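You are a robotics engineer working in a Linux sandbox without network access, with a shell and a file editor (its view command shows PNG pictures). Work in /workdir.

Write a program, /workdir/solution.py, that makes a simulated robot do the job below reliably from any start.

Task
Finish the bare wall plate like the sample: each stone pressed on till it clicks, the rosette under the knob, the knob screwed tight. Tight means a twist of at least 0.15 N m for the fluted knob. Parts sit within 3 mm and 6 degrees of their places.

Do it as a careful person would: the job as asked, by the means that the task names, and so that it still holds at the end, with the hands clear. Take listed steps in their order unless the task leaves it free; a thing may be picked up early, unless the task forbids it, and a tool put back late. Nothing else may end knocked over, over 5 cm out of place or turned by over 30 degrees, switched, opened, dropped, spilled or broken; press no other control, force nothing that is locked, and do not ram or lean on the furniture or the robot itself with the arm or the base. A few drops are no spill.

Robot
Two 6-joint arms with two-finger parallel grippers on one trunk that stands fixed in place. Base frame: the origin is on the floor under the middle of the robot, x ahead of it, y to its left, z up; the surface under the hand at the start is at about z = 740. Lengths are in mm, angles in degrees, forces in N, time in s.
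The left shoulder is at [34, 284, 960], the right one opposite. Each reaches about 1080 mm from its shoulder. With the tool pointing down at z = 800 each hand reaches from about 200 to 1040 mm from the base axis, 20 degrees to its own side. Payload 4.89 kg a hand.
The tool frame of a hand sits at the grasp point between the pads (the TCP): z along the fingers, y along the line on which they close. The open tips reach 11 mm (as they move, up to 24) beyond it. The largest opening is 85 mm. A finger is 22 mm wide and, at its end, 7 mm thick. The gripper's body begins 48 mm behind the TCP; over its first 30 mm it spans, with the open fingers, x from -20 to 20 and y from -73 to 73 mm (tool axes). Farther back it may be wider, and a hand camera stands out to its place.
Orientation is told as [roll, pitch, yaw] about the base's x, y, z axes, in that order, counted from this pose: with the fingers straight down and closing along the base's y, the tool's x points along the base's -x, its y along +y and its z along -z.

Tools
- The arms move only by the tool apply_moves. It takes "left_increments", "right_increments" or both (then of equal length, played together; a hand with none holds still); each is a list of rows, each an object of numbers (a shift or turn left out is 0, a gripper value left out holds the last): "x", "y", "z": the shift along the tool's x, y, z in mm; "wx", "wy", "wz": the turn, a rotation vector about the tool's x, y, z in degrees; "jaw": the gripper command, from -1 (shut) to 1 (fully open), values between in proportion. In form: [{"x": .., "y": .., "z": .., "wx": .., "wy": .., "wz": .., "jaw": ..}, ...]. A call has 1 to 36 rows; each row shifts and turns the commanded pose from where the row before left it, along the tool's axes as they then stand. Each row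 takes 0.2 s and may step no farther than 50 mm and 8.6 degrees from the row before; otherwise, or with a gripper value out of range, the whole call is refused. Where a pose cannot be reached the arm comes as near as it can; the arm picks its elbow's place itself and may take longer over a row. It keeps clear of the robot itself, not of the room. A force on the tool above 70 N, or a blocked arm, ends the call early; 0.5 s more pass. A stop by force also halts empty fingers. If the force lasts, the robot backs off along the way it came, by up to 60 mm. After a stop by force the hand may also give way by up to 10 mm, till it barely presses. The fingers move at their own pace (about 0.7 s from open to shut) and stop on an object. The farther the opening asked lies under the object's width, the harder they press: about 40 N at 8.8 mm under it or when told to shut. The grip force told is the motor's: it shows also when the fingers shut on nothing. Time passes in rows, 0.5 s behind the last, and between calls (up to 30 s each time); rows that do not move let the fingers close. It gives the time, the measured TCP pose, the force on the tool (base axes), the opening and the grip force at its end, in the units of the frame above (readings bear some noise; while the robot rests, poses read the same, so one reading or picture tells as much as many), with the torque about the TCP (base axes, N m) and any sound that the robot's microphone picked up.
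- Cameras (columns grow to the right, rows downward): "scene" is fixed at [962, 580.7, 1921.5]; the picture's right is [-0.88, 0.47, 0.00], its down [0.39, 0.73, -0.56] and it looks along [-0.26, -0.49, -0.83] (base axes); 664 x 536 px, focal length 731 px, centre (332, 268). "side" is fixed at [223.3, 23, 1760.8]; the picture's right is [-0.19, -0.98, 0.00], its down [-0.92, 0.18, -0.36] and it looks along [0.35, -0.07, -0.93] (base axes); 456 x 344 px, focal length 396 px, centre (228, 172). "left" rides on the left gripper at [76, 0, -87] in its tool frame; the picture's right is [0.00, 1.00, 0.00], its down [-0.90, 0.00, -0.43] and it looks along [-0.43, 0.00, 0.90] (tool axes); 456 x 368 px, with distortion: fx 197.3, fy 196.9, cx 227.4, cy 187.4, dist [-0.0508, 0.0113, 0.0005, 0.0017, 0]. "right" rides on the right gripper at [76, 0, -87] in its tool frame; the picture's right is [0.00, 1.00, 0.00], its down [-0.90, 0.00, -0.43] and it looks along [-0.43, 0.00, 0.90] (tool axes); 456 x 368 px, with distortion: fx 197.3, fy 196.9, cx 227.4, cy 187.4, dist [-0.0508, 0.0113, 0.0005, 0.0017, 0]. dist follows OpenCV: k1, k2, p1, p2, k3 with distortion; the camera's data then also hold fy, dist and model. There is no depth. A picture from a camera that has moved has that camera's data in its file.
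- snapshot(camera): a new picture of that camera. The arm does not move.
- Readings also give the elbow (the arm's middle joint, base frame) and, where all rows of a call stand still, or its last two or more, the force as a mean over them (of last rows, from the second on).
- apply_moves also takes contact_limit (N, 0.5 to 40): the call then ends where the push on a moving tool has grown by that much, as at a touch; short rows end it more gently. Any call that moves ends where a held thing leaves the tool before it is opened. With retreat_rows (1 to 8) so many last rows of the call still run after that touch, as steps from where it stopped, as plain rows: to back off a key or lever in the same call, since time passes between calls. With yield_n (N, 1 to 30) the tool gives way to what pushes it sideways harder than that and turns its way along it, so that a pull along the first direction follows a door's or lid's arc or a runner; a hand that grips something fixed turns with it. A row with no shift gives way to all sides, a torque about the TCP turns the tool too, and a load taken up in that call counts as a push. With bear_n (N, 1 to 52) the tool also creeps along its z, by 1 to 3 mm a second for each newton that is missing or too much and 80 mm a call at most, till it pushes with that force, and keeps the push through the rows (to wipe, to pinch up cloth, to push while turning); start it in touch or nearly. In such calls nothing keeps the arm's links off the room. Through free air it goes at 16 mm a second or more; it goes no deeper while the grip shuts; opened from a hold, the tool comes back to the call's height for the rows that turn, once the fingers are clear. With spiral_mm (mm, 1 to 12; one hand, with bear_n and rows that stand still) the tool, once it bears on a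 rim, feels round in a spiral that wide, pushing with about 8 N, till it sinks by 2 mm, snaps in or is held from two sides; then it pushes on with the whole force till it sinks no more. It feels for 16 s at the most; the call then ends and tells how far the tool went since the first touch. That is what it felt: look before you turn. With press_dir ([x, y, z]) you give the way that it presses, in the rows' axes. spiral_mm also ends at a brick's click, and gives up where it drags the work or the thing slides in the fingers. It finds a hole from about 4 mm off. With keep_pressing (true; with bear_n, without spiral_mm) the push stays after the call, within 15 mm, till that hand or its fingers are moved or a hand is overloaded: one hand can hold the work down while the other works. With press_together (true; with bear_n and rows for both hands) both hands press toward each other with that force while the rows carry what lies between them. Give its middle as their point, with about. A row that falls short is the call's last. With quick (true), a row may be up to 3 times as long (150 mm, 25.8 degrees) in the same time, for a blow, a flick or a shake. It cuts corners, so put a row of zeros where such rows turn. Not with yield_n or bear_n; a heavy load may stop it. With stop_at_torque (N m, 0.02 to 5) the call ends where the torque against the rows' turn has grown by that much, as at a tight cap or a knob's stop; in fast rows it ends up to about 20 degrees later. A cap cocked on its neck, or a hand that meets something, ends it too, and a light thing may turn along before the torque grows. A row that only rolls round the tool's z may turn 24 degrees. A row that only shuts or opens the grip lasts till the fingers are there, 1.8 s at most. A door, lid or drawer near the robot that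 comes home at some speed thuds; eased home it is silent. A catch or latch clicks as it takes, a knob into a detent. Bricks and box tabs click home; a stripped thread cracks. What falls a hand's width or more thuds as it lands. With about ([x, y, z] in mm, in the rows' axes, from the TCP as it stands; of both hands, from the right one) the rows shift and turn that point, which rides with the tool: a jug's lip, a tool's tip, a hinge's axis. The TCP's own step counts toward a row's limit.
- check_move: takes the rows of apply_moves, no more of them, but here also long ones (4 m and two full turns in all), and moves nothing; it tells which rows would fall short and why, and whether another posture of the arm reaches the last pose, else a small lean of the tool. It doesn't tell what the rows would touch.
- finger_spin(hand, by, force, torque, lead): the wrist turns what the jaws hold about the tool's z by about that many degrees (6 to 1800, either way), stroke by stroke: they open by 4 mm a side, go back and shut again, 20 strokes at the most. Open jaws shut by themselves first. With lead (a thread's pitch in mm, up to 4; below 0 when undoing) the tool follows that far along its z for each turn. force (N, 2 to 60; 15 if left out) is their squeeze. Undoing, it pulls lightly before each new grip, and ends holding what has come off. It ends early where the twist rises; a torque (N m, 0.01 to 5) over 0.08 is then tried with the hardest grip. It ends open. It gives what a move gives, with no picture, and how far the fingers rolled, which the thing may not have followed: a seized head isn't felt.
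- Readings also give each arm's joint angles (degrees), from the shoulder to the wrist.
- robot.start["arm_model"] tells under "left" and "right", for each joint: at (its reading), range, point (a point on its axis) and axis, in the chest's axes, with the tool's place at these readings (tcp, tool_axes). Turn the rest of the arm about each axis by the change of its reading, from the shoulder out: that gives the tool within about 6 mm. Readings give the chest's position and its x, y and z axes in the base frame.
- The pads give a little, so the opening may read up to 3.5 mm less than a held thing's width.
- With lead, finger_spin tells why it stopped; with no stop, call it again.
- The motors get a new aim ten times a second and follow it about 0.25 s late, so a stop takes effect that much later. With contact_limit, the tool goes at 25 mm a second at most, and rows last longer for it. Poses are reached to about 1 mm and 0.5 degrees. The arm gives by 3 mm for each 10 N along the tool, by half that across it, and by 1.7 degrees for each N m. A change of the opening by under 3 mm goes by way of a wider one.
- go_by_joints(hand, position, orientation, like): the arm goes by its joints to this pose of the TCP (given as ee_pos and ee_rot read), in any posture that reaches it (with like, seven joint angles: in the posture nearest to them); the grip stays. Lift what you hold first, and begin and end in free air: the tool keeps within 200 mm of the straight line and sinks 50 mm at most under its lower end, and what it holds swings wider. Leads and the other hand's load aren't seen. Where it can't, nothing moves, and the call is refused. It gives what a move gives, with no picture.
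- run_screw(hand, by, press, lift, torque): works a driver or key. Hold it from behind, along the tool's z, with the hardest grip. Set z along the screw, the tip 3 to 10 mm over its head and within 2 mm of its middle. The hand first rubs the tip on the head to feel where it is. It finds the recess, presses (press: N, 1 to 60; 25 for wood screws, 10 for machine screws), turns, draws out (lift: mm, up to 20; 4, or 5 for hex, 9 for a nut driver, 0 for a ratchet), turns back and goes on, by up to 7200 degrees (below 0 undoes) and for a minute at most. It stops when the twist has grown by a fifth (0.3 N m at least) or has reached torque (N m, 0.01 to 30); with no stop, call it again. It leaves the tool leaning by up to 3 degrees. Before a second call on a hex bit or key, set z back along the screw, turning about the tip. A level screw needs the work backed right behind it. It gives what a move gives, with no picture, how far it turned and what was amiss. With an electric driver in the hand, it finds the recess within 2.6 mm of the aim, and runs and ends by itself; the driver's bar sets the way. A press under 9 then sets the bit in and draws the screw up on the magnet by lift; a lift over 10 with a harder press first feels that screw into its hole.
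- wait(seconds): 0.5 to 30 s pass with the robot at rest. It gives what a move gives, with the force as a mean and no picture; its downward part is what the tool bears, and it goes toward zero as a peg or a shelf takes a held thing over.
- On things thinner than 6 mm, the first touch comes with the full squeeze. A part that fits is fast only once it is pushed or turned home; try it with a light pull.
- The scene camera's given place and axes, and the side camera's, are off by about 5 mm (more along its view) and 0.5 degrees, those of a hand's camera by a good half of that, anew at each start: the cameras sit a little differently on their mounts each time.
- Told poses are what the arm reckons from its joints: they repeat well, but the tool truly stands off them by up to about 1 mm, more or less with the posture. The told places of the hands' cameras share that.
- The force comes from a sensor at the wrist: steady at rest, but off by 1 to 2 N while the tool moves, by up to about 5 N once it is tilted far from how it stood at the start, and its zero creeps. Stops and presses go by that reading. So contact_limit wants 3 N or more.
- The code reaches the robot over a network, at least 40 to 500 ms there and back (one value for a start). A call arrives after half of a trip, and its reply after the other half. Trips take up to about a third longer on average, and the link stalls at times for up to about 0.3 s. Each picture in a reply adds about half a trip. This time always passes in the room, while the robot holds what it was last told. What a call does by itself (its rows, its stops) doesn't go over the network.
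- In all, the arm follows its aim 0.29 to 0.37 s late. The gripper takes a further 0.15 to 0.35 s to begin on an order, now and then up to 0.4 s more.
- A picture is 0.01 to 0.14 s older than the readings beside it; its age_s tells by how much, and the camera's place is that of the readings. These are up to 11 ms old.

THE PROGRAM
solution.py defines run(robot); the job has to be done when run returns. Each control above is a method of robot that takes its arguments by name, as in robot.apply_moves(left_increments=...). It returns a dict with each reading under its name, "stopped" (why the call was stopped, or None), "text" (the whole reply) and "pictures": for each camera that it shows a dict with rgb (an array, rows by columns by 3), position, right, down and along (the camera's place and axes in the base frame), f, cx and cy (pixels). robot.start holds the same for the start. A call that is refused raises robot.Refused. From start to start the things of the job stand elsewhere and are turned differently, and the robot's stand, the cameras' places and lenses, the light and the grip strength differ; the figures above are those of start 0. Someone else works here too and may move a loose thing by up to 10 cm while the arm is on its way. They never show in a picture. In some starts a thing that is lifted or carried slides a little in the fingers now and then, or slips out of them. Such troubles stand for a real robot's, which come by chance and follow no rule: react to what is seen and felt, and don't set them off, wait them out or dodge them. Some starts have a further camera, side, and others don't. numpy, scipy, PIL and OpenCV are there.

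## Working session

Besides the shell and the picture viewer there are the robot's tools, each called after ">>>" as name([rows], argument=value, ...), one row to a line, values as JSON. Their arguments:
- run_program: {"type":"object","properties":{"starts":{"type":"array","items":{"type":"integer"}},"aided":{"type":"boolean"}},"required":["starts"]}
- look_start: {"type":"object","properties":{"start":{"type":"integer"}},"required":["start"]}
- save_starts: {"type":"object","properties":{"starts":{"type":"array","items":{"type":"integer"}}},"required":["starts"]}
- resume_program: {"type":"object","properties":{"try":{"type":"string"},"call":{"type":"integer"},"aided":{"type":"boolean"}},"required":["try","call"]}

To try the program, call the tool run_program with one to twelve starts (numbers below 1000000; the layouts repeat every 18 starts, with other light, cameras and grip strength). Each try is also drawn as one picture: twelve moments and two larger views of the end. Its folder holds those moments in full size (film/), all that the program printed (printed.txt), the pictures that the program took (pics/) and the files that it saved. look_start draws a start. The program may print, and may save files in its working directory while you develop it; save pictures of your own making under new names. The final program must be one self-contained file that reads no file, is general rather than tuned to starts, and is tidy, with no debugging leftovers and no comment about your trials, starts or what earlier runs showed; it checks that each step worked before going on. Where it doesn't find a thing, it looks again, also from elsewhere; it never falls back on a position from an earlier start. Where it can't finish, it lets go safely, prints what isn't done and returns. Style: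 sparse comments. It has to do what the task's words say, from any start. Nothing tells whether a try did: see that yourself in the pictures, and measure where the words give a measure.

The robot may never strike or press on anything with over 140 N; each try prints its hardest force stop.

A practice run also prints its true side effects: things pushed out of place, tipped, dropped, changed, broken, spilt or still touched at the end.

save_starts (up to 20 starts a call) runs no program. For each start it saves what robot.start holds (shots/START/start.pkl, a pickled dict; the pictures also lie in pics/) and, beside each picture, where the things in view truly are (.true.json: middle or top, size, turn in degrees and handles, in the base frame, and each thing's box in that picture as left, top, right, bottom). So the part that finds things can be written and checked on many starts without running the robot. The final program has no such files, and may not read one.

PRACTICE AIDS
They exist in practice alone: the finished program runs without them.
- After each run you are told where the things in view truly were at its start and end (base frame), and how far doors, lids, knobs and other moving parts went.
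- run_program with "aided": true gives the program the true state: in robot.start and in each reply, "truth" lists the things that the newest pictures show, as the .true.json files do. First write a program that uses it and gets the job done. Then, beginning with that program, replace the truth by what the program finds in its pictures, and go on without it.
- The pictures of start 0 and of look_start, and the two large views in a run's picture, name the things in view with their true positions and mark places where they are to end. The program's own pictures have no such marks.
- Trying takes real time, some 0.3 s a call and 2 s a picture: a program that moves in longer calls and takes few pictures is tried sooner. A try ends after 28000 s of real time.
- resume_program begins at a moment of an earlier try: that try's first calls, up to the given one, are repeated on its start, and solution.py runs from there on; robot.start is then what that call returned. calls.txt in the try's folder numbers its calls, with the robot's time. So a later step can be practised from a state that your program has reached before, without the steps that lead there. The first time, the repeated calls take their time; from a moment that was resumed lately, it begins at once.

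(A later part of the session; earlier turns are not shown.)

```bash
cd /workdir && cat dev/v1.py
```

```text
def heading(degrees):
    a = np.radians(degrees)
    return np.stack([np.cos(a), np.sin(a)], -1)


def turned(points, degrees):
    c, s = heading(degrees)
    return np.asarray(points, float) @ np.array([[c, s], [-s, c]])


def at_height(xy, z):
    xy = np.asarray(xy, float)
    return np.concatenate([xy, np.broadcast_to(np.asarray(z, float)[..., None], xy.shape[:-1] + (1,))], -1)


def wrapped(degrees, period):
    return (degrees + period / 2) % period - period / 2


def blurred(image, sigma):
    return cv2.GaussianBlur(image, (0, 0), sigma)


def peak_offset(before, top, after):
    return np.clip(0.5 * (before - after) / np.minimum(before - 2 * top + after, -1e-9), -1, 1)


class View:
    """A picture with its camera. mount corrects the told place: a shift and a turn in camera axes."""

    def __init__(self, picture, mount=np.zeros(6)):
        self.picture = picture
        u, _, v = np.linalg.svd(np.array([picture["right"], picture["down"], picture["along"]], float).T)
        self.origin = np.asarray(picture["position"], float) + u @ v @ mount[:3]
        self.axes = u @ v @ Rotation.from_rotvec(mount[3:], degrees=True).as_matrix()
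        self.focal = np.array([picture["f"], picture.get("fy", picture["f"])], float)
        self.centre = np.array([picture["cx"], picture["cy"]], float)
        self.dist = np.array(picture.get("dist", np.zeros(5)), float)
        self.rgb = picture["rgb"]
        self.hiding = []  # outlines of things in the way

    def distorted(self, n):
        k1, k2, p1, p2, k3 = self.dist
        x, y = n[..., 0], n[..., 1]
        r2 = np.minimum(x * x + y * y, 4.0)
        gain = 1 + r2 * (k1 + r2 * (k2 + r2 * k3))
        return np.stack([x * gain + 2 * p1 * x * y + p2 * (r2 + 2 * x * x),
                         y * gain + 2 * p2 * x * y + p1 * (r2 + 2 * y * y)], -1)

    def depth(self, points):
        return (np.asarray(points, float) - self.origin) @ self.axes[:, 2]

    def project(self, points):
        q = (np.asarray(points, float) - self.origin) @ self.axes
        return self.distorted(q[..., :2] / np.maximum(q[..., 2:], 1e-3)) * self.focal + self.centre

    def rays(self, pixels):
        seen = (np.asarray(pixels, float) - self.centre) / self.focal
        n = seen
        for _ in range(8):
            n = n + seen - self.distorted(n)
        return at_height(n, 1.0) @ self.axes.T

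    def on_level(self, pixels, z):
        """Where the pixels' rays meet the level z."""
        ray = self.rays(pixels)
        run = (z - self.origin[2]) / np.minimum(ray[..., 2], -1e-3)
        return self.origin[:2] + ray[..., :2] * run[..., None]

    def inside(self, pixels, margin=0):
        rows, cols = self.rgb.shape[:2]
        return ((pixels >= margin) & (pixels <= np.array([cols, rows]) - 1 - margin)).all(-1)

    def sample(self, image, pixels):
        p = pixels.astype(np.float32)
        return cv2.remap(image, p[..., 0], p[..., 1], cv2.INTER_LINEAR, borderMode=cv2.BORDER_REPLICATE)

    def level_grid(self, centre, z, half, step):
        """The pixels of a square grid on the level z; x runs along its columns."""
        a = np.arange(-half, half + step / 2, step)
        return self.project(at_height(np.stack(np.meshgrid(a, a), -1) + centre, z))

    def logs(self):
        return np.log(blurred(self.rgb.astype(np.float32), 0.6) + 10)


def colourfulness(logs):
    """For each colour of stone, by how much its channel outweighs the other two."""
    r, g, b = np.moveaxis(logs, -1, 0)
    return {"red": (r - np.maximum(g, b)) - 0.45 - 0.5 * np.maximum(g - b - 0.2, 0),
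            "green": g - np.maximum(r, b) + 0.03, "blue": b - np.maximum(r, g) - 0.03}


def goldness(logs):
    r, g, b = np.moveaxis(logs, -1, 0)
    return np.clip(np.minimum(2 * g - r - b, 0.3 + 3 * (r - g)), 0.05, 0.7)


@dataclass
class Plate:
    centre: np.ndarray
    yaw: float
    table: float

    def pegs(self):
        return self.centre + turned(PEGS, self.yaw)

    def ring_centres(self):
        return np.vstack([self.pegs(), self.centre])


def plate_roughly(views, table):
    """The middle of the brown disc with bare table round it, or None."""
    middle, half, step = np.array([700.0, 0.0]), 600, 5
    a = np.arange(-170, 171, step)
    radius = np.hypot(*np.meshgrid(a, a))
    disc, collar = (radius < PLATE_RADIUS - 8), (radius > PLATE_RADIUS + 12) & (radius < 170)
    votes = weight = 0
    for view in views:
        pixels = view.level_grid(middle, table + 10, half, step)
        r, g, b = np.moveaxis(view.sample(view.logs(), pixels), -1, 0)
        seen = view.inside(pixels) & (r > 4.0) & (r - b > 0.02) & (g < 5.55)
        if seen.sum() < 500:
            continue
        brown = (r - b) + 1.5 * (r - g)
        brown = brown - np.median(brown[seen]) > 0.35
        votes = votes + (seen & brown).astype(np.float32)
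        weight = weight + seen.astype(np.float32)
    if np.isscalar(weight):
        return None

    def share(mask):
        kernel = mask.astype(np.float32) / mask.sum()
        return cv2.filter2D(votes, -1, kernel) / (cv2.filter2D(weight, -1, kernel) + 0.1)

    _, best, _, where = cv2.minMaxLoc(share(disc) - share(collar))
    return middle - half + step * np.array(where) if best > 0.5 else None


class Engraving:
    """How well the engraved rings match at each place of the plate's floor, as seen in one view."""
    STEP = 0.5

    def __init__(self, view, centre, table, reach, stones, covered=()):
        self.view, self.table, self.level, self.stones = view, table, table + PLATE_FLOOR, stones
        half = RIM_INSIDE + reach
        self.corner = centre - half
        pixels = view.level_grid(centre, self.level, half, self.STEP)
        logs = view.logs()
        self.covered = covering(view, covered)
        glass = {colour: level > 0.2 for colour, level in colourfulness(logs).items()}
        hidden = cv2.dilate(np.any(list(glass.values()), 0).astype(np.uint8), np.ones((5, 5), np.uint8)) | self.covered
        grey = view.sample(np.log(view.rgb[..., :2].sum(-1).astype(np.float32) + 20), pixels)
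        lines = np.clip((blurred(grey, 0.4 / self.STEP) - blurred(grey, 1.4 / self.STEP)) / 0.06, -1.5, 1.5)
        lines *= view.inside(pixels, 2) * (1 - view.sample(hidden.astype(np.float32), pixels))
        self.small, self.large = (cv2.filter2D(lines, -1, self.ring(r)) for r in (PEG_RING, STUD_RING))
        pixels = view.level_grid(centre, self.level + 11, half, self.STEP)
        self.glass = {colour: blurred(view.sample((glass[colour] & ~self.covered).astype(np.float32), pixels)
                                      * view.inside(pixels), 6 / self.STEP) for colour in set(stones.values())}

    def ring(self, radius):
        n = int((radius + 3) / self.STEP)
        a = np.arange(-n, n + 1) * self.STEP
        off = np.hypot(*np.meshgrid(a, a)) - radius
        line = np.exp(-0.5 * (off / 0.5) ** 2)
        inner = np.exp(-0.5 * ((off + 1.6) / 0.6) ** 2)
        return ((line / line.sum() - 0.5 * inner / inner.sum()) / 1.5).astype(np.float32)

    def search(self, centre, reach, yaws):
        """The best whole pattern within reach of centre."""
        small, large = (cv2.dilate(m, np.ones((5, 5), np.uint8)) for m in (self.small, self.large))
        n = int(reach / self.STEP)
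        middle = (centre - self.corner) / self.STEP

        def window(response, offset):
            x, y = np.round(middle + offset / self.STEP).astype(int)
            return response[y - n:y + n + 1, x - n:x + n + 1]

        best = (-np.inf, None)
        for yaw in yaws:
            places = turned(PEGS, yaw)
            total = window(large, np.zeros(2)) + sum(window(small, place) for place in places)
            total = total + sum(window(self.glass[colour], places[peg]) for peg, colour in self.stones.items())
            _, score, _, where = cv2.minMaxLoc(blurred(total, 1.5))
            if score > best[0]:
                best = (score, Plate(centre + (np.array(where) - n) * self.STEP, float(yaw), self.table))
        return best[1]

    def rings(self, plate, reach):
        """The rings found near their places on that plate: their numbers, pixels and strengths."""
        n, found = int(reach / self.STEP), []
        for k, place in enumerate(plate.ring_centres()):
            if k in self.stones:
                stone = fit_part(self.view, self.stones[k], place, self.level, self.covered)
                if stone is not None:
                    found.append((k, self.view.project(at_height(stone, self.level)), 0.5))
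                continue
            response = self.small if k < len(PEGS) else self.large
            x, y = np.round((place - self.corner) / self.STEP).astype(int)
            w = response[y - n:y + n + 1, x - n:x + n + 1]
            _, top, _, (i, j) = cv2.minMaxLoc(w)
            if top > 0.15 and 0 < i < 2 * n and 0 < j < 2 * n:
                fine = [x - n + i + peak_offset(*w[j, i - 1:i + 2]), y - n + j + peak_offset(*w[j - 1:j + 2, i])]
                middle = at_height(self.corner + np.array(fine) * self.STEP, self.level)
                found.append((k, self.view.project(middle), top))
        return [np.array(column) for column in zip(*found)] if found else None


def ring_errors(view, rings, plate):
    numbers, pixels, strengths = rings
    errors = view.on_level(pixels, plate.table + PLATE_FLOOR) - plate.ring_centres()[numbers]
    return errors * np.minimum(strengths / 0.6, 1)[:, None]


def find_plate(view, guess, reach, turn, stones, covered=(), tolerance=0.8):
    """The plate's place from its engraved rings, within reach and turn of the guess, or None."""
    engraving = Engraving(view, guess.centre, guess.table, reach + 8, stones, covered)
    start = engraving.search(guess.centre, reach, guess.yaw + np.arange(-turn, turn + 0.5, 1.0))
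    rings = engraving.rings(start, 4.0)
    if rings is None or len(rings[0]) < 4:
        return None

    def plate(x):
        return Plate(start.centre + x[:2], start.yaw + x[2], start.table + x[3])

    fit = least_squares(lambda x: np.append(ring_errors(view, rings, plate(x)), 0.15 * x[3]), np.zeros(4),
                        loss="cauchy", f_scale=tolerance / 2)
    errors = np.linalg.norm(fit.fun[:-1].reshape(-1, 2), axis=1) / np.minimum(rings[2] / 0.6, 1)
    good = errors < tolerance
    return plate(fit.x) if good.sum() >= 4 and rings[2][good].sum() > (1.8 if reach < 10 else 2.6) else None


def calibrate(pictures, plate):
    """A hand camera's mount error and the plate's place, from views of the plate; None if they don't agree."""
    x = np.zeros(10)

    def placed(x):
        return Plate(plate.centre + x[6:8], plate.yaw + x[8], plate.table + x[9])

    for reach in (12.0, 4.0, 3.0):
        seen = []
        for picture in pictures:
            now = placed(x)
            engraving = Engraving(View(picture, x[:6]), now.centre, now.table, reach + 8, {})
            rings = engraving.rings(engraving.search(now.centre, reach, now.yaw + np.arange(-3, 4)), 4.0)
            if rings is not None:
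                seen.append((picture, rings))
        if len(seen) < 3:
            return None

        def residuals(x):
            errors = [ring_errors(View(picture, x[:6]), rings, placed(x)).ravel() for picture, rings in seen]
            return np.concatenate(errors + [x[:3] * 0.05, x[3:6] * 0.6, x[9:] * 0.3])

        fit = least_squares(residuals, x, loss="soft_l1", f_scale=0.3)
        x = fit.x
    return (x[:6], placed(x)) if (np.abs(fit.fun) < 0.6).sum() > max(60, 0.7 * len(fit.fun)) else None


def contrast(view, kind):
    """A picture that is high on the kind's feature and low round it."""
    if kind == "knob":
        return 0.6 * blurred(goldness(view.logs()), 0.9)
    r, g, b = np.moveaxis(blurred(view.rgb.astype(np.float32), 0.6), -1, 0)
    if kind == "rosette":
        return -0.5 * np.log(r + g + 120)
    high, low = {"red": (r, g), "green": (g, r), "blue": (b, r)}[kind]
    return (high - low) / (high + low + 40)


def fit_part(view, kind, xy, foot, covered=None):
    """Fits the outline of an upright part to its edges. Gives its place, or None if they don't match."""
    shape, image = SHAPES[kind], contrast(view, kind)
    normals = heading(np.arange(0, 360, 10.0))
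    along = np.arange(-3.5, 3.6, 0.25)
    xy = np.array(xy, float)
    for _ in range(5):
        outline = view.project(swept(shape.feature, at_height(xy, foot)))
        rim = outline[np.argmax(outline @ normals.T, 0)]
        if not view.inside(rim, 2).all() or (covered is not None and (
                view.sample(covered.astype(np.uint8), rim[None]).mean() > 0.2)):
            return None
        profiles = view.sample(image, rim[:, None] + along[:, None] * normals[:, None])
        fall = -gaussian_filter1d(profiles, 2.0, axis=1, order=1, mode="nearest") * 4
        k = np.argmax(fall[:, 1:-1], 1) + 1
        rows = np.arange(len(k))
        offsets = along[k] + 0.25 * peak_offset(fall[rows, k - 1], fall[rows, k], fall[rows, k + 1])
        clear = np.clip(fall[rows, k] / 0.06, 0, 1)
        middle = at_height(xy + np.array([[0, 0], [1, 0], [0, 1]]), foot + shape.feature[-1][0] * 0.7)
        pixels = view.project(middle)
        design = np.c_[normals @ (pixels[1:] - pixels[0]).T, np.ones(len(k))]
        weights = clear
        for _ in range(6):
            root = np.sqrt(weights)[:, None]
            step = np.linalg.lstsq(np.vstack([design * root, np.diag([0.05, 0.05, 0.7])]),
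                                   np.append(offsets * root[:, 0], np.zeros(3)), rcond=None)[0]
            errors = offsets - design @ step
            weights = clear / (1 + (errors / 0.6) ** 2)
        xy += step[:2]
    match = np.mean((np.abs(errors) < 0.8) & (clear > 0.4))
    return xy if match > 0.45 and abs(step[2]) < 2.5 else None


def stone_sits(view, plate, peg, colour):
    place = plate.pegs()[peg]
    xy = fit_part(view, colour, place, plate.table + PLATE_FLOOR)
    return xy is not None and np.linalg.norm(xy - place) < 2.5


def petal_yaw(view, xy, foot):
    """The direction of a gap between the rosette's petals."""
    angles = np.arange(0, 360, 1.5)
    pixels = view.project(at_height(xy + np.array([20.0, 20.7, 21.4])[:, None, None] * heading(angles), foot + 8.5))
    light = view.sample(view.logs()[..., 2], pixels).mean(0)
    light = np.clip(light - gaussian_filter1d(light, 8, mode="wrap"), -0.15, 0.15)
    return np.degrees(np.angle(-(light * np.exp(16j * np.radians(angles))).sum())) / 16


def blobs(mask):
    """Middle and area of each patch of the mask, its holes and dents filled."""
    for contour in cv2.findContours(mask.astype(np.uint8), cv2.RETR_EXTERNAL, cv2.CHAIN_APPROX_NONE)[0]:
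        hull = cv2.convexHull(contour)
        m = cv2.moments(hull)
        if m["m00"] > 4 and cv2.contourArea(contour) > 0.55 * m["m00"]:
            yield np.array([m["m10"], m["m01"]]) / m["m00"], m["m00"] + cv2.arcLength(hull, True) / 2


def stone_blobs(logs):
    return [(colour, pixel, area) for colour, level in colourfulness(logs).items()
            for pixel, area in blobs(level > 0.25)]


def pixel_area(view, points):
    return cv2.contourArea(cv2.convexHull(view.project(points).astype(np.float32)))


def covering(view, outlines):
    mask = np.zeros(view.rgb.shape[:2], np.uint8)
    for points in outlines:
        points = points[view.depth(points) > 20]
        if len(points) > 2:
            pixels = np.clip(view.project(points), -5000, 5000)
            cv2.fillConvexPoly(mask, cv2.convexHull(np.round(pixels).astype(np.int32)), 1)
    return mask > 0


@dataclass
class Easel:
    """middle is that of the sample's stones; yaw is 0 where the label faces the robot squarely."""
    middle: np.ndarray
    yaw: float = 0.0
    spin: float = 0.0

    def stones(self):
        across, up = turned(PEGS, self.spin).T
        back, rise = heading(90 - SAMPLE_LEAN)
        return self.middle[..., None, :] + at_height(turned(np.c_[up * back, -across], self.yaw), up * rise)

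    def corners(self, margin):
        front, back, top = -SAMPLE_SETBACK - margin, EASEL_DEPTH - SAMPLE_SETBACK + margin, EASEL_HEIGHT + margin
        side = np.array([[front, 0], [front, 85], [front + 20, 200], [60, top], [back, top], [back, 0]])
        side = np.vstack([np.linspace(a, b, 4) for a, b in zip(side, np.roll(side, 1, 0))])
        return np.vstack([at_height(self.middle[:2] + turned(np.c_[side[:, 0], np.full(len(side), y)], self.yaw),
                                    self.middle[2] - SAMPLE_HEIGHT + side[:, 1])
                          for y in np.linspace(-1, 1, 5) * (EASEL_HALF_WIDTH + margin)])

    def distance(self, points):
        """At most the distance from the points to the easel and its sample."""
        x, y = turned(points[..., :2] - self.middle[:2], -self.yaw).T
        z = points[..., 2] - self.middle[2]
        out, rise = heading(SAMPLE_LEAN)
        face = np.maximum(-x - SAMPLE_SETBACK, z * rise - x * out - 10)
        face = np.maximum(face, z + SAMPLE_HEIGHT - EASEL_HEIGHT)
        side = np.abs(y) - EASEL_HALF_WIDTH
        body = np.where((face > 0) & (side > 0), np.hypot(face, side), np.maximum(face, side))
        return np.minimum(body, np.sqrt((x + 14 * out) ** 2 + y ** 2 + (z - 14 * rise) ** 2) - 18)


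def find_sample(view, table):
    """The easel and, for each peg, the colour seen on the sample (None where hidden); or None."""
    found = [b for b in stone_blobs(view.logs()) if b[2] < 2500]
    if len(found) < 6:
        return None
    pixels = np.array([b[1] for b in found])
    marks = np.ones(view.rgb.shape[:2], np.uint8)
    marks[tuple(np.round(pixels).astype(int).T[::-1])] = 0
    gaps = cv2.distanceTransform(marks, cv2.DIST_L2, 5)
    grid = np.stack(np.meshgrid(np.arange(600, 1400, 6.0), np.arange(-500, 500, 6.0)), -1).reshape(-1, 2)
    grid = at_height(grid, table + SAMPLE_HEIGHT)
    grid = grid[(view.depth(grid) > 150) & view.inside(view.project(grid), -40)]
    if not 0 < len(grid) < 32000:
        return None
    best = (-1, None)
    for spin in range(0, 90, 9):
        points = Easel(grid, 0.0, spin).stones()
        at = view.project(points)
        off = view.sample(gaps, at) * view.depth(points) / view.focal[0]
        score = (np.exp(-0.5 * (off / 8) ** 2) * view.inside(at)).sum(1)
        if score.max() > best[0]:
            best = (score.max(), Easel(grid[score.argmax()], 0.0, spin))
    start = best[1]

    def easel(x):
        return Easel(start.middle + x[:3], x[3], start.spin + x[4])

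    def misses(x):
        points = easel(x).stones()
        return (view.project(points)[:, None] - pixels) * (view.depth(points) / view.focal[0])[:, None, None]

    x = np.zeros(5)
    for limit in (16, 10, 6):
        off = np.linalg.norm(misses(x), axis=2)
        pegs = np.flatnonzero(off.min(1) < limit)
        if len(pegs) < 7:
            return None
        nearest = off.argmin(1)[pegs]
        x = least_squares(lambda x: np.append(misses(x)[pegs, nearest], [0.2 * x[2], 0.3 * x[3]]), x,
                          loss="soft_l1").x
    colours = [None] * len(PEGS)
    for peg, k in zip(pegs, nearest):
        colours[peg] = found[k][0]
    return easel(x), colours


@dataclass(eq=False)
class Part:
    kind: str
    xy: np.ndarray
    range: float = 0.0  # from how far it was seen


def find_parts(view, table, plate, easel):
    """The loose parts on the table that this view shows."""
    logs = view.logs()
    slack = 3 if "dist" in view.picture else 20
    taken = covering(view, [PLATE_SHAPE.hull(at_height(plate.centre, table), slack), easel.corners(slack + 3)])
    probes = view.level_grid(plate.centre, table, 400, 20).reshape(-1, 1, 2)
    probes = probes[view.inside(probes)[:, 0]]
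    if len(probes) < 20:
        return []
    tones = view.sample(logs, probes)[:, 0][view.sample(taken.astype(np.uint8), probes)[:, 0] == 0]
    tones = tones[tones[:, 0] > 4.3]
    if len(tones) < 10:
        return []
    tint = np.median(tones - tones[:, 1:2], 0)

    def ring(xy, radius, z):
        pixels = view.project(at_height(xy + radius * heading(np.arange(0, 360, 15.0)), table + z))
        return view.sample(logs, pixels[None])[0]

    def on_bare_table(xy, radius):
        tones = ring(xy, radius + 12, 0)
        bare = (np.abs(tones - tones[:, 1:2] - tint).max(1) < 0.17) & (tones[:, 0] > 4.0)
        return 280 < xy[0] < 1150 and abs(xy[1]) < 700 and bare.mean() > 0.3

    candidates = stone_blobs(logs)
    stones = np.max(list(colourfulness(logs).values()), 0) > 0.1
    gold = (logs[..., 1] - logs[..., 2] + tint[2] > 0.33) & (logs[..., 0] > logs[..., 1]) & ~stones & ~taken
    candidates += [("gold", pixel, area) for pixel, area in blobs(gold)]
    parts = []
    for kind, pixel, area in candidates:
        if kind == "gold":
            top = SHAPES["rosette"].height
            xy = view.on_level(pixel, table + top)
            face = np.concatenate([ring(xy, r, top)[:, 1] for r in (8, 10, 12)])
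            hole = np.median(face) - min(ring(xy, r, top)[:, 1].min() for r in (0, 1.5, 3))
            large = area > 0.55 * pixel_area(view, swept(SHAPES["rosette"].pieces[1][1], at_height(xy, table)))
            kind = "rosette" if large and hole > np.ptp(np.percentile(face, [10, 90])) else "knob"
        shape = SHAPES[kind]
        profile = shape.pieces[1][1] if kind == "rosette" else shape.feature
        xy = view.on_level(pixel, table + 0.58 * profile[0][0] + 0.42 * shape.height)
        share = area / max(pixel_area(view, swept(profile, at_height(xy, table))), 1)
        whole = view.inside(view.project(swept(profile, at_height(xy, table)))).all()
        if kind not in COLOURS and (not whole or any(np.linalg.norm(xy - p.xy) < 16 for p in parts)):
            continue
        middle = at_height(xy, table + 10)
        free = easel.distance(middle) > 0 and np.linalg.norm(xy - plate.centre) > PLATE_RADIUS
        free = free and not taken[tuple(pixel[::-1].astype(int))] and on_bare_table(xy, shape.radius)
        if free and (0.3 if kind in COLOURS else 0.42) < share < 1.6:
            parts.append(Part(kind, xy, float(np.linalg.norm(middle - view.origin))))
    return parts


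@dataclass
class Stance:
    """How a part lies. score sums the evidence for that; match is its share of the most there could be."""
    kind: str
    axis: np.ndarray
    middle: np.ndarray
    score: float = 0.0
    match: float = 0.0


def evidence(view, kind):
    """For each material of such a part, from -1 to 1, how much each pixel speaks for it."""
    logs = view.logs()
    gold = goldness(logs)
    levels = {GOLD: np.clip((gold - np.percentile(gold, 55) - 0.26) / 0.12, -0.6, 1)}
    if kind in COLOURS:
        levels[GLASS] = np.clip((colourfulness(logs)[kind] - 0.12) / 0.15, -1, 1)
    free = ~covering(view, view.hiding)
    return {material: cv2.morphologyEx(level, cv2.MORPH_CLOSE, np.ones((3, 3), np.uint8)) * free
            for material, level in levels.items()}


def silhouette(view, shape, middle, axis, half):
    """The materials of a part as the view would show them, in a window round its middle."""
    foot, canvas = middle - axis * shape.height / 2, np.zeros((2 * half + 1, 2 * half + 1), np.uint8)
    from_top = (view.origin - foot) @ axis > shape.pieces[1][1][0][0]
    for material, profile in shape.pieces[::1 if from_top else -1]:
        pixels = view.project(swept(profile, foot, axis)) - view.project(middle) + half
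        cv2.fillConvexPoly(canvas, cv2.convexHull(np.round(pixels * 8).astype(np.int32)), material, shift=3)
    return canvas


def best_stance(views, maps, kind, near, shifts, axes, heights):
    """Tries all these shifts and axes, each at the heights of the middle that heights(axis) gives."""
    shape, windows = SHAPES[kind], []
    for view, levels in zip(views, maps):
        scale, centre = view.focal[0] / max(view.depth(near), 60), view.project(near)
        if view.inside(centre, 5):
            half = int(1.4 * scale * np.hypot(shape.radius, shape.height / 2))
            reach = half + int(scale * (1.5 * shifts.max() + 20))
            corner = np.round(centre) - reach
            cut = np.c_[np.eye(2), -corner], (2 * reach + 1, 2 * reach + 1)
            windows.append((view, half, corner, {m: cv2.warpAffine(level, *cut) for m, level in levels.items()}))

    def fit(middles, axis, weigh):
        score = 0
        for view, half, corner, levels in windows:
            model = silhouette(view, shape, middles.mean((0, 1)), axis, half)
            total = sum(cv2.filter2D(weigh(level), -1, (model == m).astype(np.float32)) for m, level in levels.items())
            score = score + view.sample(total, view.project(middles) - corner)
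        return score.max(), middles.reshape(-1, 3)[score.argmax()], axis

    if not windows:
        return Stance(kind, UP, near)
    grid = near[:2] + np.stack(np.meshgrid(shifts, shifts), -1).reshape(-1, 2)
    fits = [fit(np.array([at_height(grid, z) for z in heights(axis)]), axis, np.asarray) for axis in axes]
    score, middle, axis = max(fits, key=lambda f: f[0] * (1.05 if f[2][2] == 1 else 1))
    return Stance(kind, axis, middle, score, score / (fit(middle[None, None], axis, np.abs)[0] + 100))


def directions(step, tilts):
    return [np.append(np.sin(np.radians(tilt)) * heading(a), np.cos(np.radians(tilt))) for tilt in tilts
            for a in np.linspace(0, 360, int(360 / step * np.sin(np.radians(tilt))) + 1, endpoint=False)]


def stance(views, kind, xy, floor, flat):
    """How such a part lies near xy. On a flat floor it cannot lean, nor rest any higher."""
    shape, maps = SHAPES[kind], [evidence(view, kind) for view in views]
    profile = np.vstack([piece for _, piece in shape.pieces]) - [shape.height / 2, 0]

    def heights(axis):
        lowest = floor + (profile @ [-axis[2], np.hypot(*axis[:2])]).max()
        return [lowest] if flat else lowest + np.arange(-3, 22, 2.0)

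    def axes(step):
        return directions(step, [tilt for tilt in range(0, 181, step) if not (flat and 0 < tilt < 80)])

    best = best_stance(views, maps, kind, at_height(xy, heights(UP)[0]), np.arange(-18, 19, 1.5), axes(30), heights)
    return best_stance(views, maps, kind, best.middle, np.arange(-4, 4.1, 0.5),
                       [axis for axis in axes(10) if axis @ best.axis > 0.85], heights)


def likeliest(views, kinds, xy, floor, flat):
    return max((stance(views, kind, xy, floor, flat) for kind in kinds), key=lambda seen: seen.score)


def rosette_sits(view, plate):
    floor = plate.table + PLATE_FLOOR
    seen = stance([view], "rosette", plate.centre, floor, flat=True)
    return (seen.match > GOOD_MATCH and np.linalg.norm(seen.middle[:2] - plate.centre) < 3
            and abs(wrapped(petal_yaw(view, plate.centre, floor) - plate.yaw, PETAL_PITCH)) < 3.5)


def stray_places(views, kinds, plate):
    """Up to three places on the plate where the views show something like such parts, the likeliest first."""
    half, best = PLATE_RADIUS + 8, 0
    likeness = [np.max([level for kind in kinds for level in evidence(view, kind).values()], 0).clip(0)
                for view in views]
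    for z in plate.table + PLATE_FLOOR + np.arange(7, 40, 3.0):
        grids = [view.level_grid(plate.centre, z, half, 1.0) for view in views]
        votes = np.sort([blurred(view.sample(image, pixels) * view.inside(pixels), 6.0)
                         for view, image, pixels in zip(views, likeness, grids)], 0)
        best = np.maximum(best, 0.6 * votes[-1] + 0.4 * votes[-2])
    a = np.arange(-half, half + 0.5)
    best, places = best * (np.hypot(*np.meshgrid(a, a)) < half), []
    while len(places) < 3 and (peak := cv2.minMaxLoc(best))[1] > 0.25:
        places.append(plate.centre - half + np.array(peak[3]))
        cv2.circle(best, peak[3], 35, 0, -1)
    return places
```

```bash
cd /workdir && sed -n 1,430p dev/m.py
```

```text
class Trouble(Exception):
    """A step did not work."""


@dataclass
class Pose:
    """A place of the TCP. The tool leans toward its heading, about the line on which the fingers close."""
    position: np.ndarray
    yaw: float = 0.0
    lean: float = 0.0

    def __post_init__(self):
        self.position = np.array(self.position, float)
        self.axes = Rotation.from_euler("yz", [-self.lean, self.yaw], degrees=True).as_matrix() @ TOOL_DOWN

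    def shifted(self, by):
        return Pose(self.position + by, self.yaw, self.lean)

    def toward(self, goal, share):
        return Pose(self.position + share * (goal.position - self.position),
                    self.yaw + share * (goal.yaw - self.yaw), self.lean + share * (goal.lean - self.lean))

    def steps(self, goal):
        turn = np.hypot(goal.yaw - self.yaw, goal.lean - self.lean)
        count = int(max(np.linalg.norm(goal.position - self.position) / 45, turn / 7)) + 1
        return [self.toward(goal, k / count) for k in range(1, count + 1)]

    def place(self, points):
        return self.position + points @ self.axes.T


def tip_length(opening):
    return np.interp(opening, [0, 22, 45, 85], [24.0, 24.2, 21.7, 10.8])


def finger_points(opening, side):
    return np.array([[x, side * (opening / 2 + share * thickness), tip_length(opening) - up]
                     for up, thickness in FINGER_THICKNESS
                     for x in np.linspace(-1, 1, 5) * FINGER_HALF_WIDTH for share in (0, 1)])


def foot_in_hand(kind, lean):
    """Where, in tool axes, the foot of an upright part lies that is gripped with this lean."""
    shape = SHAPES[kind]
    c, s = heading(lean)
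    across = FINGER_HALF_WIDTH * s
    drop = (FINGER_HALF_WIDTH - across) * s + shape.grip
    return np.array([across + drop * s, 0.0, tip_length(2 * shape.radius) + drop * c])


def middle_in_hand(width, lean, depth):
    """Where, in tool axes, the middle of a part lies when the fingers reach that deep below it."""
    c, s = heading(lean)
    from_edge = FINGER_HALF_WIDTH * (1 - 0.7 * abs(s))
    from_tip = (depth - from_edge * abs(s)) / c
    return np.array([np.sign(s) * (FINGER_HALF_WIDTH - from_edge), 0.0, tip_length(width) - from_tip])


def holding(foot, in_hand, yaw, lean):
    pose = Pose(foot, yaw, lean)
    return pose.shifted(-pose.axes @ in_hand)


@dataclass
class Hold:
    kind: str
    lean: float
    foot: np.ndarray  # in tool axes


class Arm:
    def __init__(self, robot, name):
        self.robot, self.name, self.reading = robot, name, robot.start
        self.side = 1 if name == "left" else -1
        self.base = np.add(robot.start["chest position"], robot.start["arm_model"][name]["point"][0])
        self.mount = np.zeros(6)
        self.hold = None
        self.heard = ""

    def read(self, key):
        return np.array(self.reading[f"{self.name}_{key}"], float)

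    def pose(self):
        _, pitch, yaw = self.read("ee_rot")
        pose = Pose(self.read("ee_pos"), yaw, -pitch)
        pose.axes = Rotation.from_euler("xyz", self.read("ee_rot"), degrees=True).as_matrix() @ TOOL_DOWN
        return pose

    def foot(self):
        return self.pose().place(self.hold.foot)

    def tips(self):
        """The height of the lowest point of the fingers."""
        return self.pose().place(finger_points(self.read("gripper_width"), 1))[:, 2].min()

    def bearing(self, point):
        return np.degrees(np.arctan2(point[1] - self.base[1], point[0] - self.base[0]))

    def forearm_end(self, pose):
        """The first wrist joint's place, and its distance from the shoulder in the plane of the arm."""
        wrist = pose.position - TOOL_LENGTH * pose.axes[:, 2]
        out = max(np.linalg.norm((wrist - self.base)[:2]), WRIST_OFFSET)
        along = heading(self.bearing(wrist) + self.side * np.degrees(np.arcsin(WRIST_OFFSET / out)))
        c, s = heading(np.degrees(np.arctan2(pose.axes[:2, 2] @ along, -pose.axes[2, 2])))
        far, high = np.sqrt(out ** 2 - WRIST_OFFSET ** 2) - WRIST_LINK * c, wrist[2] - self.base[2] - WRIST_LINK * s
        return self.base + at_height(far * along, high), np.hypot(far, high)

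    def reaches(self, pose):
        return all(MIN_STRETCH < self.forearm_end(p)[1] < MAX_STRETCH for p in (pose, pose.shifted(LIFT * UP)))

    def drawn_in(self, pose):
        """The pose, moved toward the shoulder if it is out of reach."""
        while (excess := self.forearm_end(pose)[1] - MAX_STRETCH) > 0:
            pose = pose.shifted(at_height(-(excess + 1) * heading(self.bearing(pose.position)), 0))
        return pose

    def take(self, reading):
        """Keeps a reply; returns why its call was stopped, or None."""
        self.reading = reading
        self.heard += str(reading.get("heard", ""))
        return reading["stopped"]

    def play(self, rows, **options):
        return self.take(self.robot.apply_moves(**{f"{self.name}_increments": rows}, **options))

    def move(self, *goals, opening=None, **options):
        rows, last = [], self.pose()
        for goal in goals:
            for pose in last.steps(goal):
                turn = Rotation.from_matrix(last.axes.T @ pose.axes).as_rotvec(degrees=True)
                values = np.append(last.axes.T @ (pose.position - last.position), turn)
                rows.append(dict(zip(("x", "y", "z", "wx", "wy", "wz"), values.tolist())))
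                last = pose
        if opening is not None:
            rows[0]["jaw"] = self.jaw(opening)
        for first in range(0, len(rows), 36):
            if self.play(rows[first:first + 36], **options):
                break
        return self.reading["stopped"]

    def miss(self, goal):
        return np.linalg.norm(self.pose().position - goal.position)

    def settle(self, goal, tolerance):
        for _ in range(2):
            if self.miss(goal) > tolerance:
                self.move(goal, contact_limit=TOUCH)

    @staticmethod
    def jaw(opening):
        return float(np.clip(2 * opening / FULL_OPENING - 1, -1, 1))

    def grip(self, opening):
        self.play([{"jaw": self.jaw(opening)}, {}])

    def grips(self):
        return self.read("gripper_width") > 6 and self.read("gripper_force") > 10

    def grips_across(self, kind):
        return self.grips() and -4 < self.read("gripper_width") - 2 * SHAPES[kind].radius < 1.5

    def check_hold(self):
        if self.hold and not self.grips():
            kind, self.hold = self.hold.kind, None
            raise Trouble(f"the {kind} part left the fingers")

    def look(self):
        """A view from the hand's camera, with the outlines of what hides the scene in it."""
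        view = View(self.robot.snapshot(camera=self.name)["pictures"][self.name], self.mount)
        view.hiding = self.outlines()
        return view

    def outlines(self):
        pose, opening = self.pose(), float(self.read("gripper_width"))
        hiding = [pose.place(finger_points(opening, side)) for side in (1, -1)] + [pose.place(GRIPPER_BODY)]
        return hiding + [SHAPES[self.hold.kind].hull(self.foot(), 1.0)] if self.hold else hiding


class Job:
    def __init__(self, robot):
        self.robot = robot
        self.arms = [Arm(robot, "left"), Arm(robot, "right")]
        self.active = None
        self.plate = self.easel = self.wanted = None
        self.parts = []  # loose on the table, as last seen
        self.stones = {}  # peg: colour of the stone that is fast on it
        self.rosette_on = self.knob_on = self.knob_tight = False
        self.ready = self.finished = self.inspection_due = False
        self.bad_grips = []  # places and yaws at which the fingers failed
        self.setbacks = 0  # since the last part went on

    def level(self, height=0.0):
        return self.plate.table + height

    def on_plate(self, ring, height):
        return at_height(self.plate.ring_centres()[ring], self.level(height))

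    def height(self, arm):
        return arm.foot()[2] - self.level()

    # Moving about

    def bulk_room(self, arm, pose):
        """The gap from hand and wrist to the easel and to the parked other hand."""
        points = np.vstack([pose.place(HAND_POINTS), arm.forearm_end(pose)[0]])
        parked = PARK * [1, -arm.side, 1]
        gaps = np.maximum(np.linalg.norm((points - parked)[:, :2], axis=1) - 110, parked[2] - 30 - points[:, 2])
        if self.easel is not None:
            gaps = np.minimum(gaps, self.easel.distance(points))
        return min(gaps[:-1].min(), gaps[-1] - WRIST_RADIUS)

    def room(self, arm, pose, opening, ignored=None):
        """The gap between the hand and the nearest thing."""
        rim = (PLATE_RADIUS + RIM_INSIDE) / 2
        rings = [(*self.plate.centre, rim, PLATE_RADIUS - rim, RIM_TOP)]
        rings += [(*part.xy, 0, SHAPES[part.kind].radius, SHAPES[part.kind].height)
                  for part in self.parts if part is not ignored]
        for ring, xy in enumerate(self.plate.ring_centres()):
            shape = SHAPES.get(self.stones.get(ring), Shape(3, (STUD_TOP if ring == STUD else PEG_TOP) - PLATE_FLOOR))
            rings.append((*xy, 0, shape.radius, PLATE_FLOOR + shape.height))
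        x, y, radius, half, top = np.array(rings).T[:, :, None]
        points = pose.place(np.vstack([finger_points(opening, side) for side in (1, -1)]))
        beside = np.abs(np.hypot(points[:, 0] - x, points[:, 1] - y) - radius) - half
        return min(np.maximum(beside, points[:, 2] - self.level(top)).min(), self.bulk_room(arm, pose) - BULK_MARGIN)

    def park(self, arm):
        self.travel(arm, Pose(PARK * [1, arm.side, 1]), FULL_OPENING)

    def use(self, arm):
        if self.active not in (None, arm):
            self.park(self.active)
        self.active = arm

    def travel(self, arm, goal, opening=None):
        """Goes through free air, round the easel if need be."""
        start, goal = arm.pose(), arm.drawn_in(goal)
        enough = min(self.bulk_room(arm, start), self.bulk_room(arm, goal), 45) - 5
        best = (-np.inf, None)
        for back in range(0, 301, 30):
            line = max(start.position[0], goal.position[0]) - back
            stops = [p.shifted([line - p.position[0], 0, 0]) for p in (start, goal) if p.position[0] > line] + [goal]
            path = [arm.drawn_in(pose) for a, b in zip([start] + stops, stops) for pose in a.steps(b)]
            room = min(self.bulk_room(arm, pose) for pose in path)
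            if room > best[0]:
                best = (room, path)
            if room >= enough:
                break
        for path in (best[1], [goal], [goal]):
            stopped = arm.move(*path, opening=opening)
            arm.check_hold()
            if stopped:
                raise Trouble(f"the {arm.name} hand was stopped on its way")
            if arm.miss(goal) < 4:
                return
        raise Trouble(f"the {arm.name} hand did not get where it was sent")

    def rise(self, arm, height=LIFT):
        """Straight up, till the finger tips are that high over the table."""
        for _ in range(2):
            if (missing := self.level(height) - arm.tips()) > 5:
                arm.move(arm.pose().shifted(missing * UP))

    # Looking

    def notice(self, view):
        for part in find_parts(view, self.level(), self.plate, self.easel):
            same = [p for p in self.parts if np.linalg.norm(p.xy - part.xy) < 14 + 0.015 * max(p.range, part.range)]
            upturned = part.kind not in COLOURS and any(p.kind in COLOURS and p.kind in self.due() for p in same)
            if not upturned and not any(p.range < 0.7 * part.range for p in same):
                self.parts = [p for p in self.parts if p not in same] + [part]

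    def scene(self):
        return View(self.robot.snapshot(camera="scene")["pictures"]["scene"])

    def survey(self, arm, spot):
        self.use(arm)
        x, y, lean = spot
        self.travel(arm, Pose([x, y * arm.side, PARK[2]], 0, lean), FULL_OPENING)
        return arm.look()

    def views_round(self, arm, xy, turn=0):
        """Views of that place from several sides."""
        views = []
        for yaw, lean, beyond, height in VIEWS_ROUND:
            pose = Pose(at_height(xy + beyond * heading(yaw + turn), self.level(height)), yaw + turn, lean)
            poses = [arm.drawn_in(pose.shifted([-back, 0, 0])) for back in range(0, 160, 10)]
            self.travel(arm, max(poses, key=lambda p: min(self.bulk_room(arm, p), 20)), FULL_OPENING)
            views.append(arm.look())
        return views

    def calibrate(self, arm):
        """Finds the bare plate, and from it how the hand's camera truly sits."""
        self.use(arm)
        for beyond, height, reach in ((20, 140, 40), (-30, 130, 70), (60, 120, 130)):
            self.travel(arm, Pose(at_height(self.plate.centre + [beyond, 0], self.level(height))), FULL_OPENING)
            view = arm.look()
            if (plate := find_plate(view, self.plate, reach, 45, {}, tolerance=1.5)) is not None:
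                break
        else:
            raise Trouble("the bare plate is not where it seemed to be")
        self.plate = Plate(plate.centre, plate.yaw, self.level())
        result = calibrate([v.picture for v in [view] + self.views_round(arm, self.plate.centre)], self.plate)
        if result is None:
            raise Trouble("the views of the plate do not agree")
        arm.mount, self.plate = result

    def read_sample(self, arm):
        for shift, height in (([-30, 0], 190), ([-90, 120], 220), ([-90, -120], 220)):
            self.travel(arm, Pose(at_height(self.plate.centre + shift, self.level(height)), 0, 40), FULL_OPENING)
            sample = find_sample(arm.look(), self.level())
            if sample is not None and None not in sample[1]:
                self.easel, self.wanted = sample
                return
        raise Trouble("the sample could not be read")

    def look_around(self):
        left, right = self.arms
        self.active = None
        for arm in self.arms:
            self.park(arm)
        scene = self.scene()
        spots = MAIN_SURVEY + (WIDER_SURVEY[2:] if self.setbacks else ())
        surveys = [(left, self.survey(left, spot)) for spot in spots]
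        earlier = [] if self.setbacks else [View(picture) for picture in self.robot.start["pictures"].values()]
        centre = plate_roughly(earlier + [scene] + [view for _, view in surveys], TABLE)
        if centre is None:
            raise Trouble("the bare plate was not found")
        self.plate = Plate(centre, 0.0, TABLE)
        self.calibrate(left)
        self.read_sample(left)
        surveys += [(right, self.survey(right, spot)) for spot in MAIN_SURVEY]
        self.calibrate(right)
        for view in [scene] + [View(view.picture, arm.mount) for arm, view in surveys]:
            self.notice(view)
        self.ready = True

    def nearest_arm(self, xy):
        return min(self.arms, key=lambda arm: np.linalg.norm(xy - arm.base[:2]) + 90 * (arm is not self.active))

    def identify(self, arm, part):
        """Looks at a part on the table from several sides: what it is and how it lies. None if nothing is there."""
        self.use(arm)
        kinds = {*self.due(), "knob"} | ({"rosette"} if not self.rosette_on else set())
        seen = likeliest(self.views_round(arm, part.xy), sorted(kinds), part.xy, self.level(), flat=True)
        if seen.match < 0.7 * GOOD_MATCH:
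            self.parts.remove(part)
            return None
        part.kind, part.xy, part.range = seen.kind, seen.middle[:2], 0.0
        return seen

    def search(self):
        """Looks for loose parts ever more thoroughly, a look at a time. An upturned stone shows only its brass."""
        yield
        for spots in (MAIN_SURVEY, WIDER_SURVEY):
            for arm in sorted(self.arms, key=lambda arm: arm is not self.active):
                for spot in spots:
                    yield self.notice(self.survey(arm, spot))
            for part in [p for p in self.parts if p.kind not in self.due() and p.range > 0]:
                yield self.identify(self.nearest_arm(part.xy), part)
        yield self.notice(self.scene())

    def loose(self):
        """The loose parts that can go on next."""
        for _ in self.search():
            if found := [part for part in self.parts if part.kind in self.due()]:
                return found
        self.parts = []
        raise Trouble(f"no loose {' or '.join(self.due())} part was seen on the table")

    def plate_seen_in(self, view):
        for reach, turn in ((5, 3), (110, 45)):
            plate = find_plate(view, self.plate, reach, turn, self.stones, view.hiding)
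            if plate is not None:
                self.plate = Plate(plate.centre, plate.yaw, self.level())
                return True
        return False

    def view_plate(self, arm, pose, opening=None, most=np.inf):
        """Looks at the plate from that pose, moved on till the hand hides little of it; updates its place."""
        ahead = heading(pose.yaw)
        beyond = np.clip(40 - (pose.position[:2] - self.plate.centre) @ ahead, 0, most)
        self.travel(arm, pose.shifted(at_height(beyond * ahead, 0)), opening)
        view = arm.look()
        if self.plate_seen_in(view):
            return view
        for shift, height in ((60 * ahead, 110), (60 * ahead[::-1] * [1, -1], 130), (-40 * ahead, 160)):
            place = at_height(self.plate.centre + shift, self.level(height))
            self.travel(arm, Pose(place, pose.yaw, pose.lean))
            view = arm.look()
            if self.plate_seen_in(view):
                return view
        if (centre := plate_roughly([view, self.scene()], self.level())) is not None:
            self.plate.centre = centre
        raise Trouble("the plate is not where it was")

    def find_stray(self, arm, views):
        """The stance of a part that lies loose on the plate, or None."""
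        fixed = [SHAPES[colour].hull(self.on_plate(peg, PLATE_FLOOR), 0.5) for peg, colour in self.stones.items()]
        if self.rosette_on:
            fixed.append(swept(((SHAPES["rosette"].height, 18.5),), self.on_plate(STUD, PLATE_FLOOR)))

        def masked(views):
            for view in views:
                view.hiding = view.hiding + fixed
            return views

        def found(views, xy, least):
            seen = likeliest(views, self.due(), xy, self.level(PLATE_FLOOR), flat=False)
            on_plate = np.linalg.norm(seen.middle[:2] - self.plate.centre) < PLATE_RADIUS + 10
            return seen if on_plate and seen.match > least else None

        for xy in stray_places(masked(views), self.due(), self.plate):
            if seen := found(views, xy, 0.2):
                if seen := found(masked(self.views_round(arm, seen.middle[:2])), seen.middle[:2], GOOD_MATCH):
                    return seen
        return None

    # Planning

    def due(self):
        """The kinds of part that go on next."""
        colours = sorted({self.wanted[peg] for peg in range(len(PEGS)) if peg not in self.stones})
        return colours or (["rosette"] if not self.rosette_on else [] if self.knob_on else ["knob"])

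    def best_pose(self, arm, point, in_hand, lean, opening, ignored=None, yaws=None, least_room=0.0):
        """Cost and pose of the roomiest way for this arm to bring a point of the hand to that point."""
        best, bearing = (np.inf, None), arm.bearing(point)
        failed = [yaw for xy, yaw in self.bad_grips if np.linalg.norm(xy - point[:2]) < 6]
```

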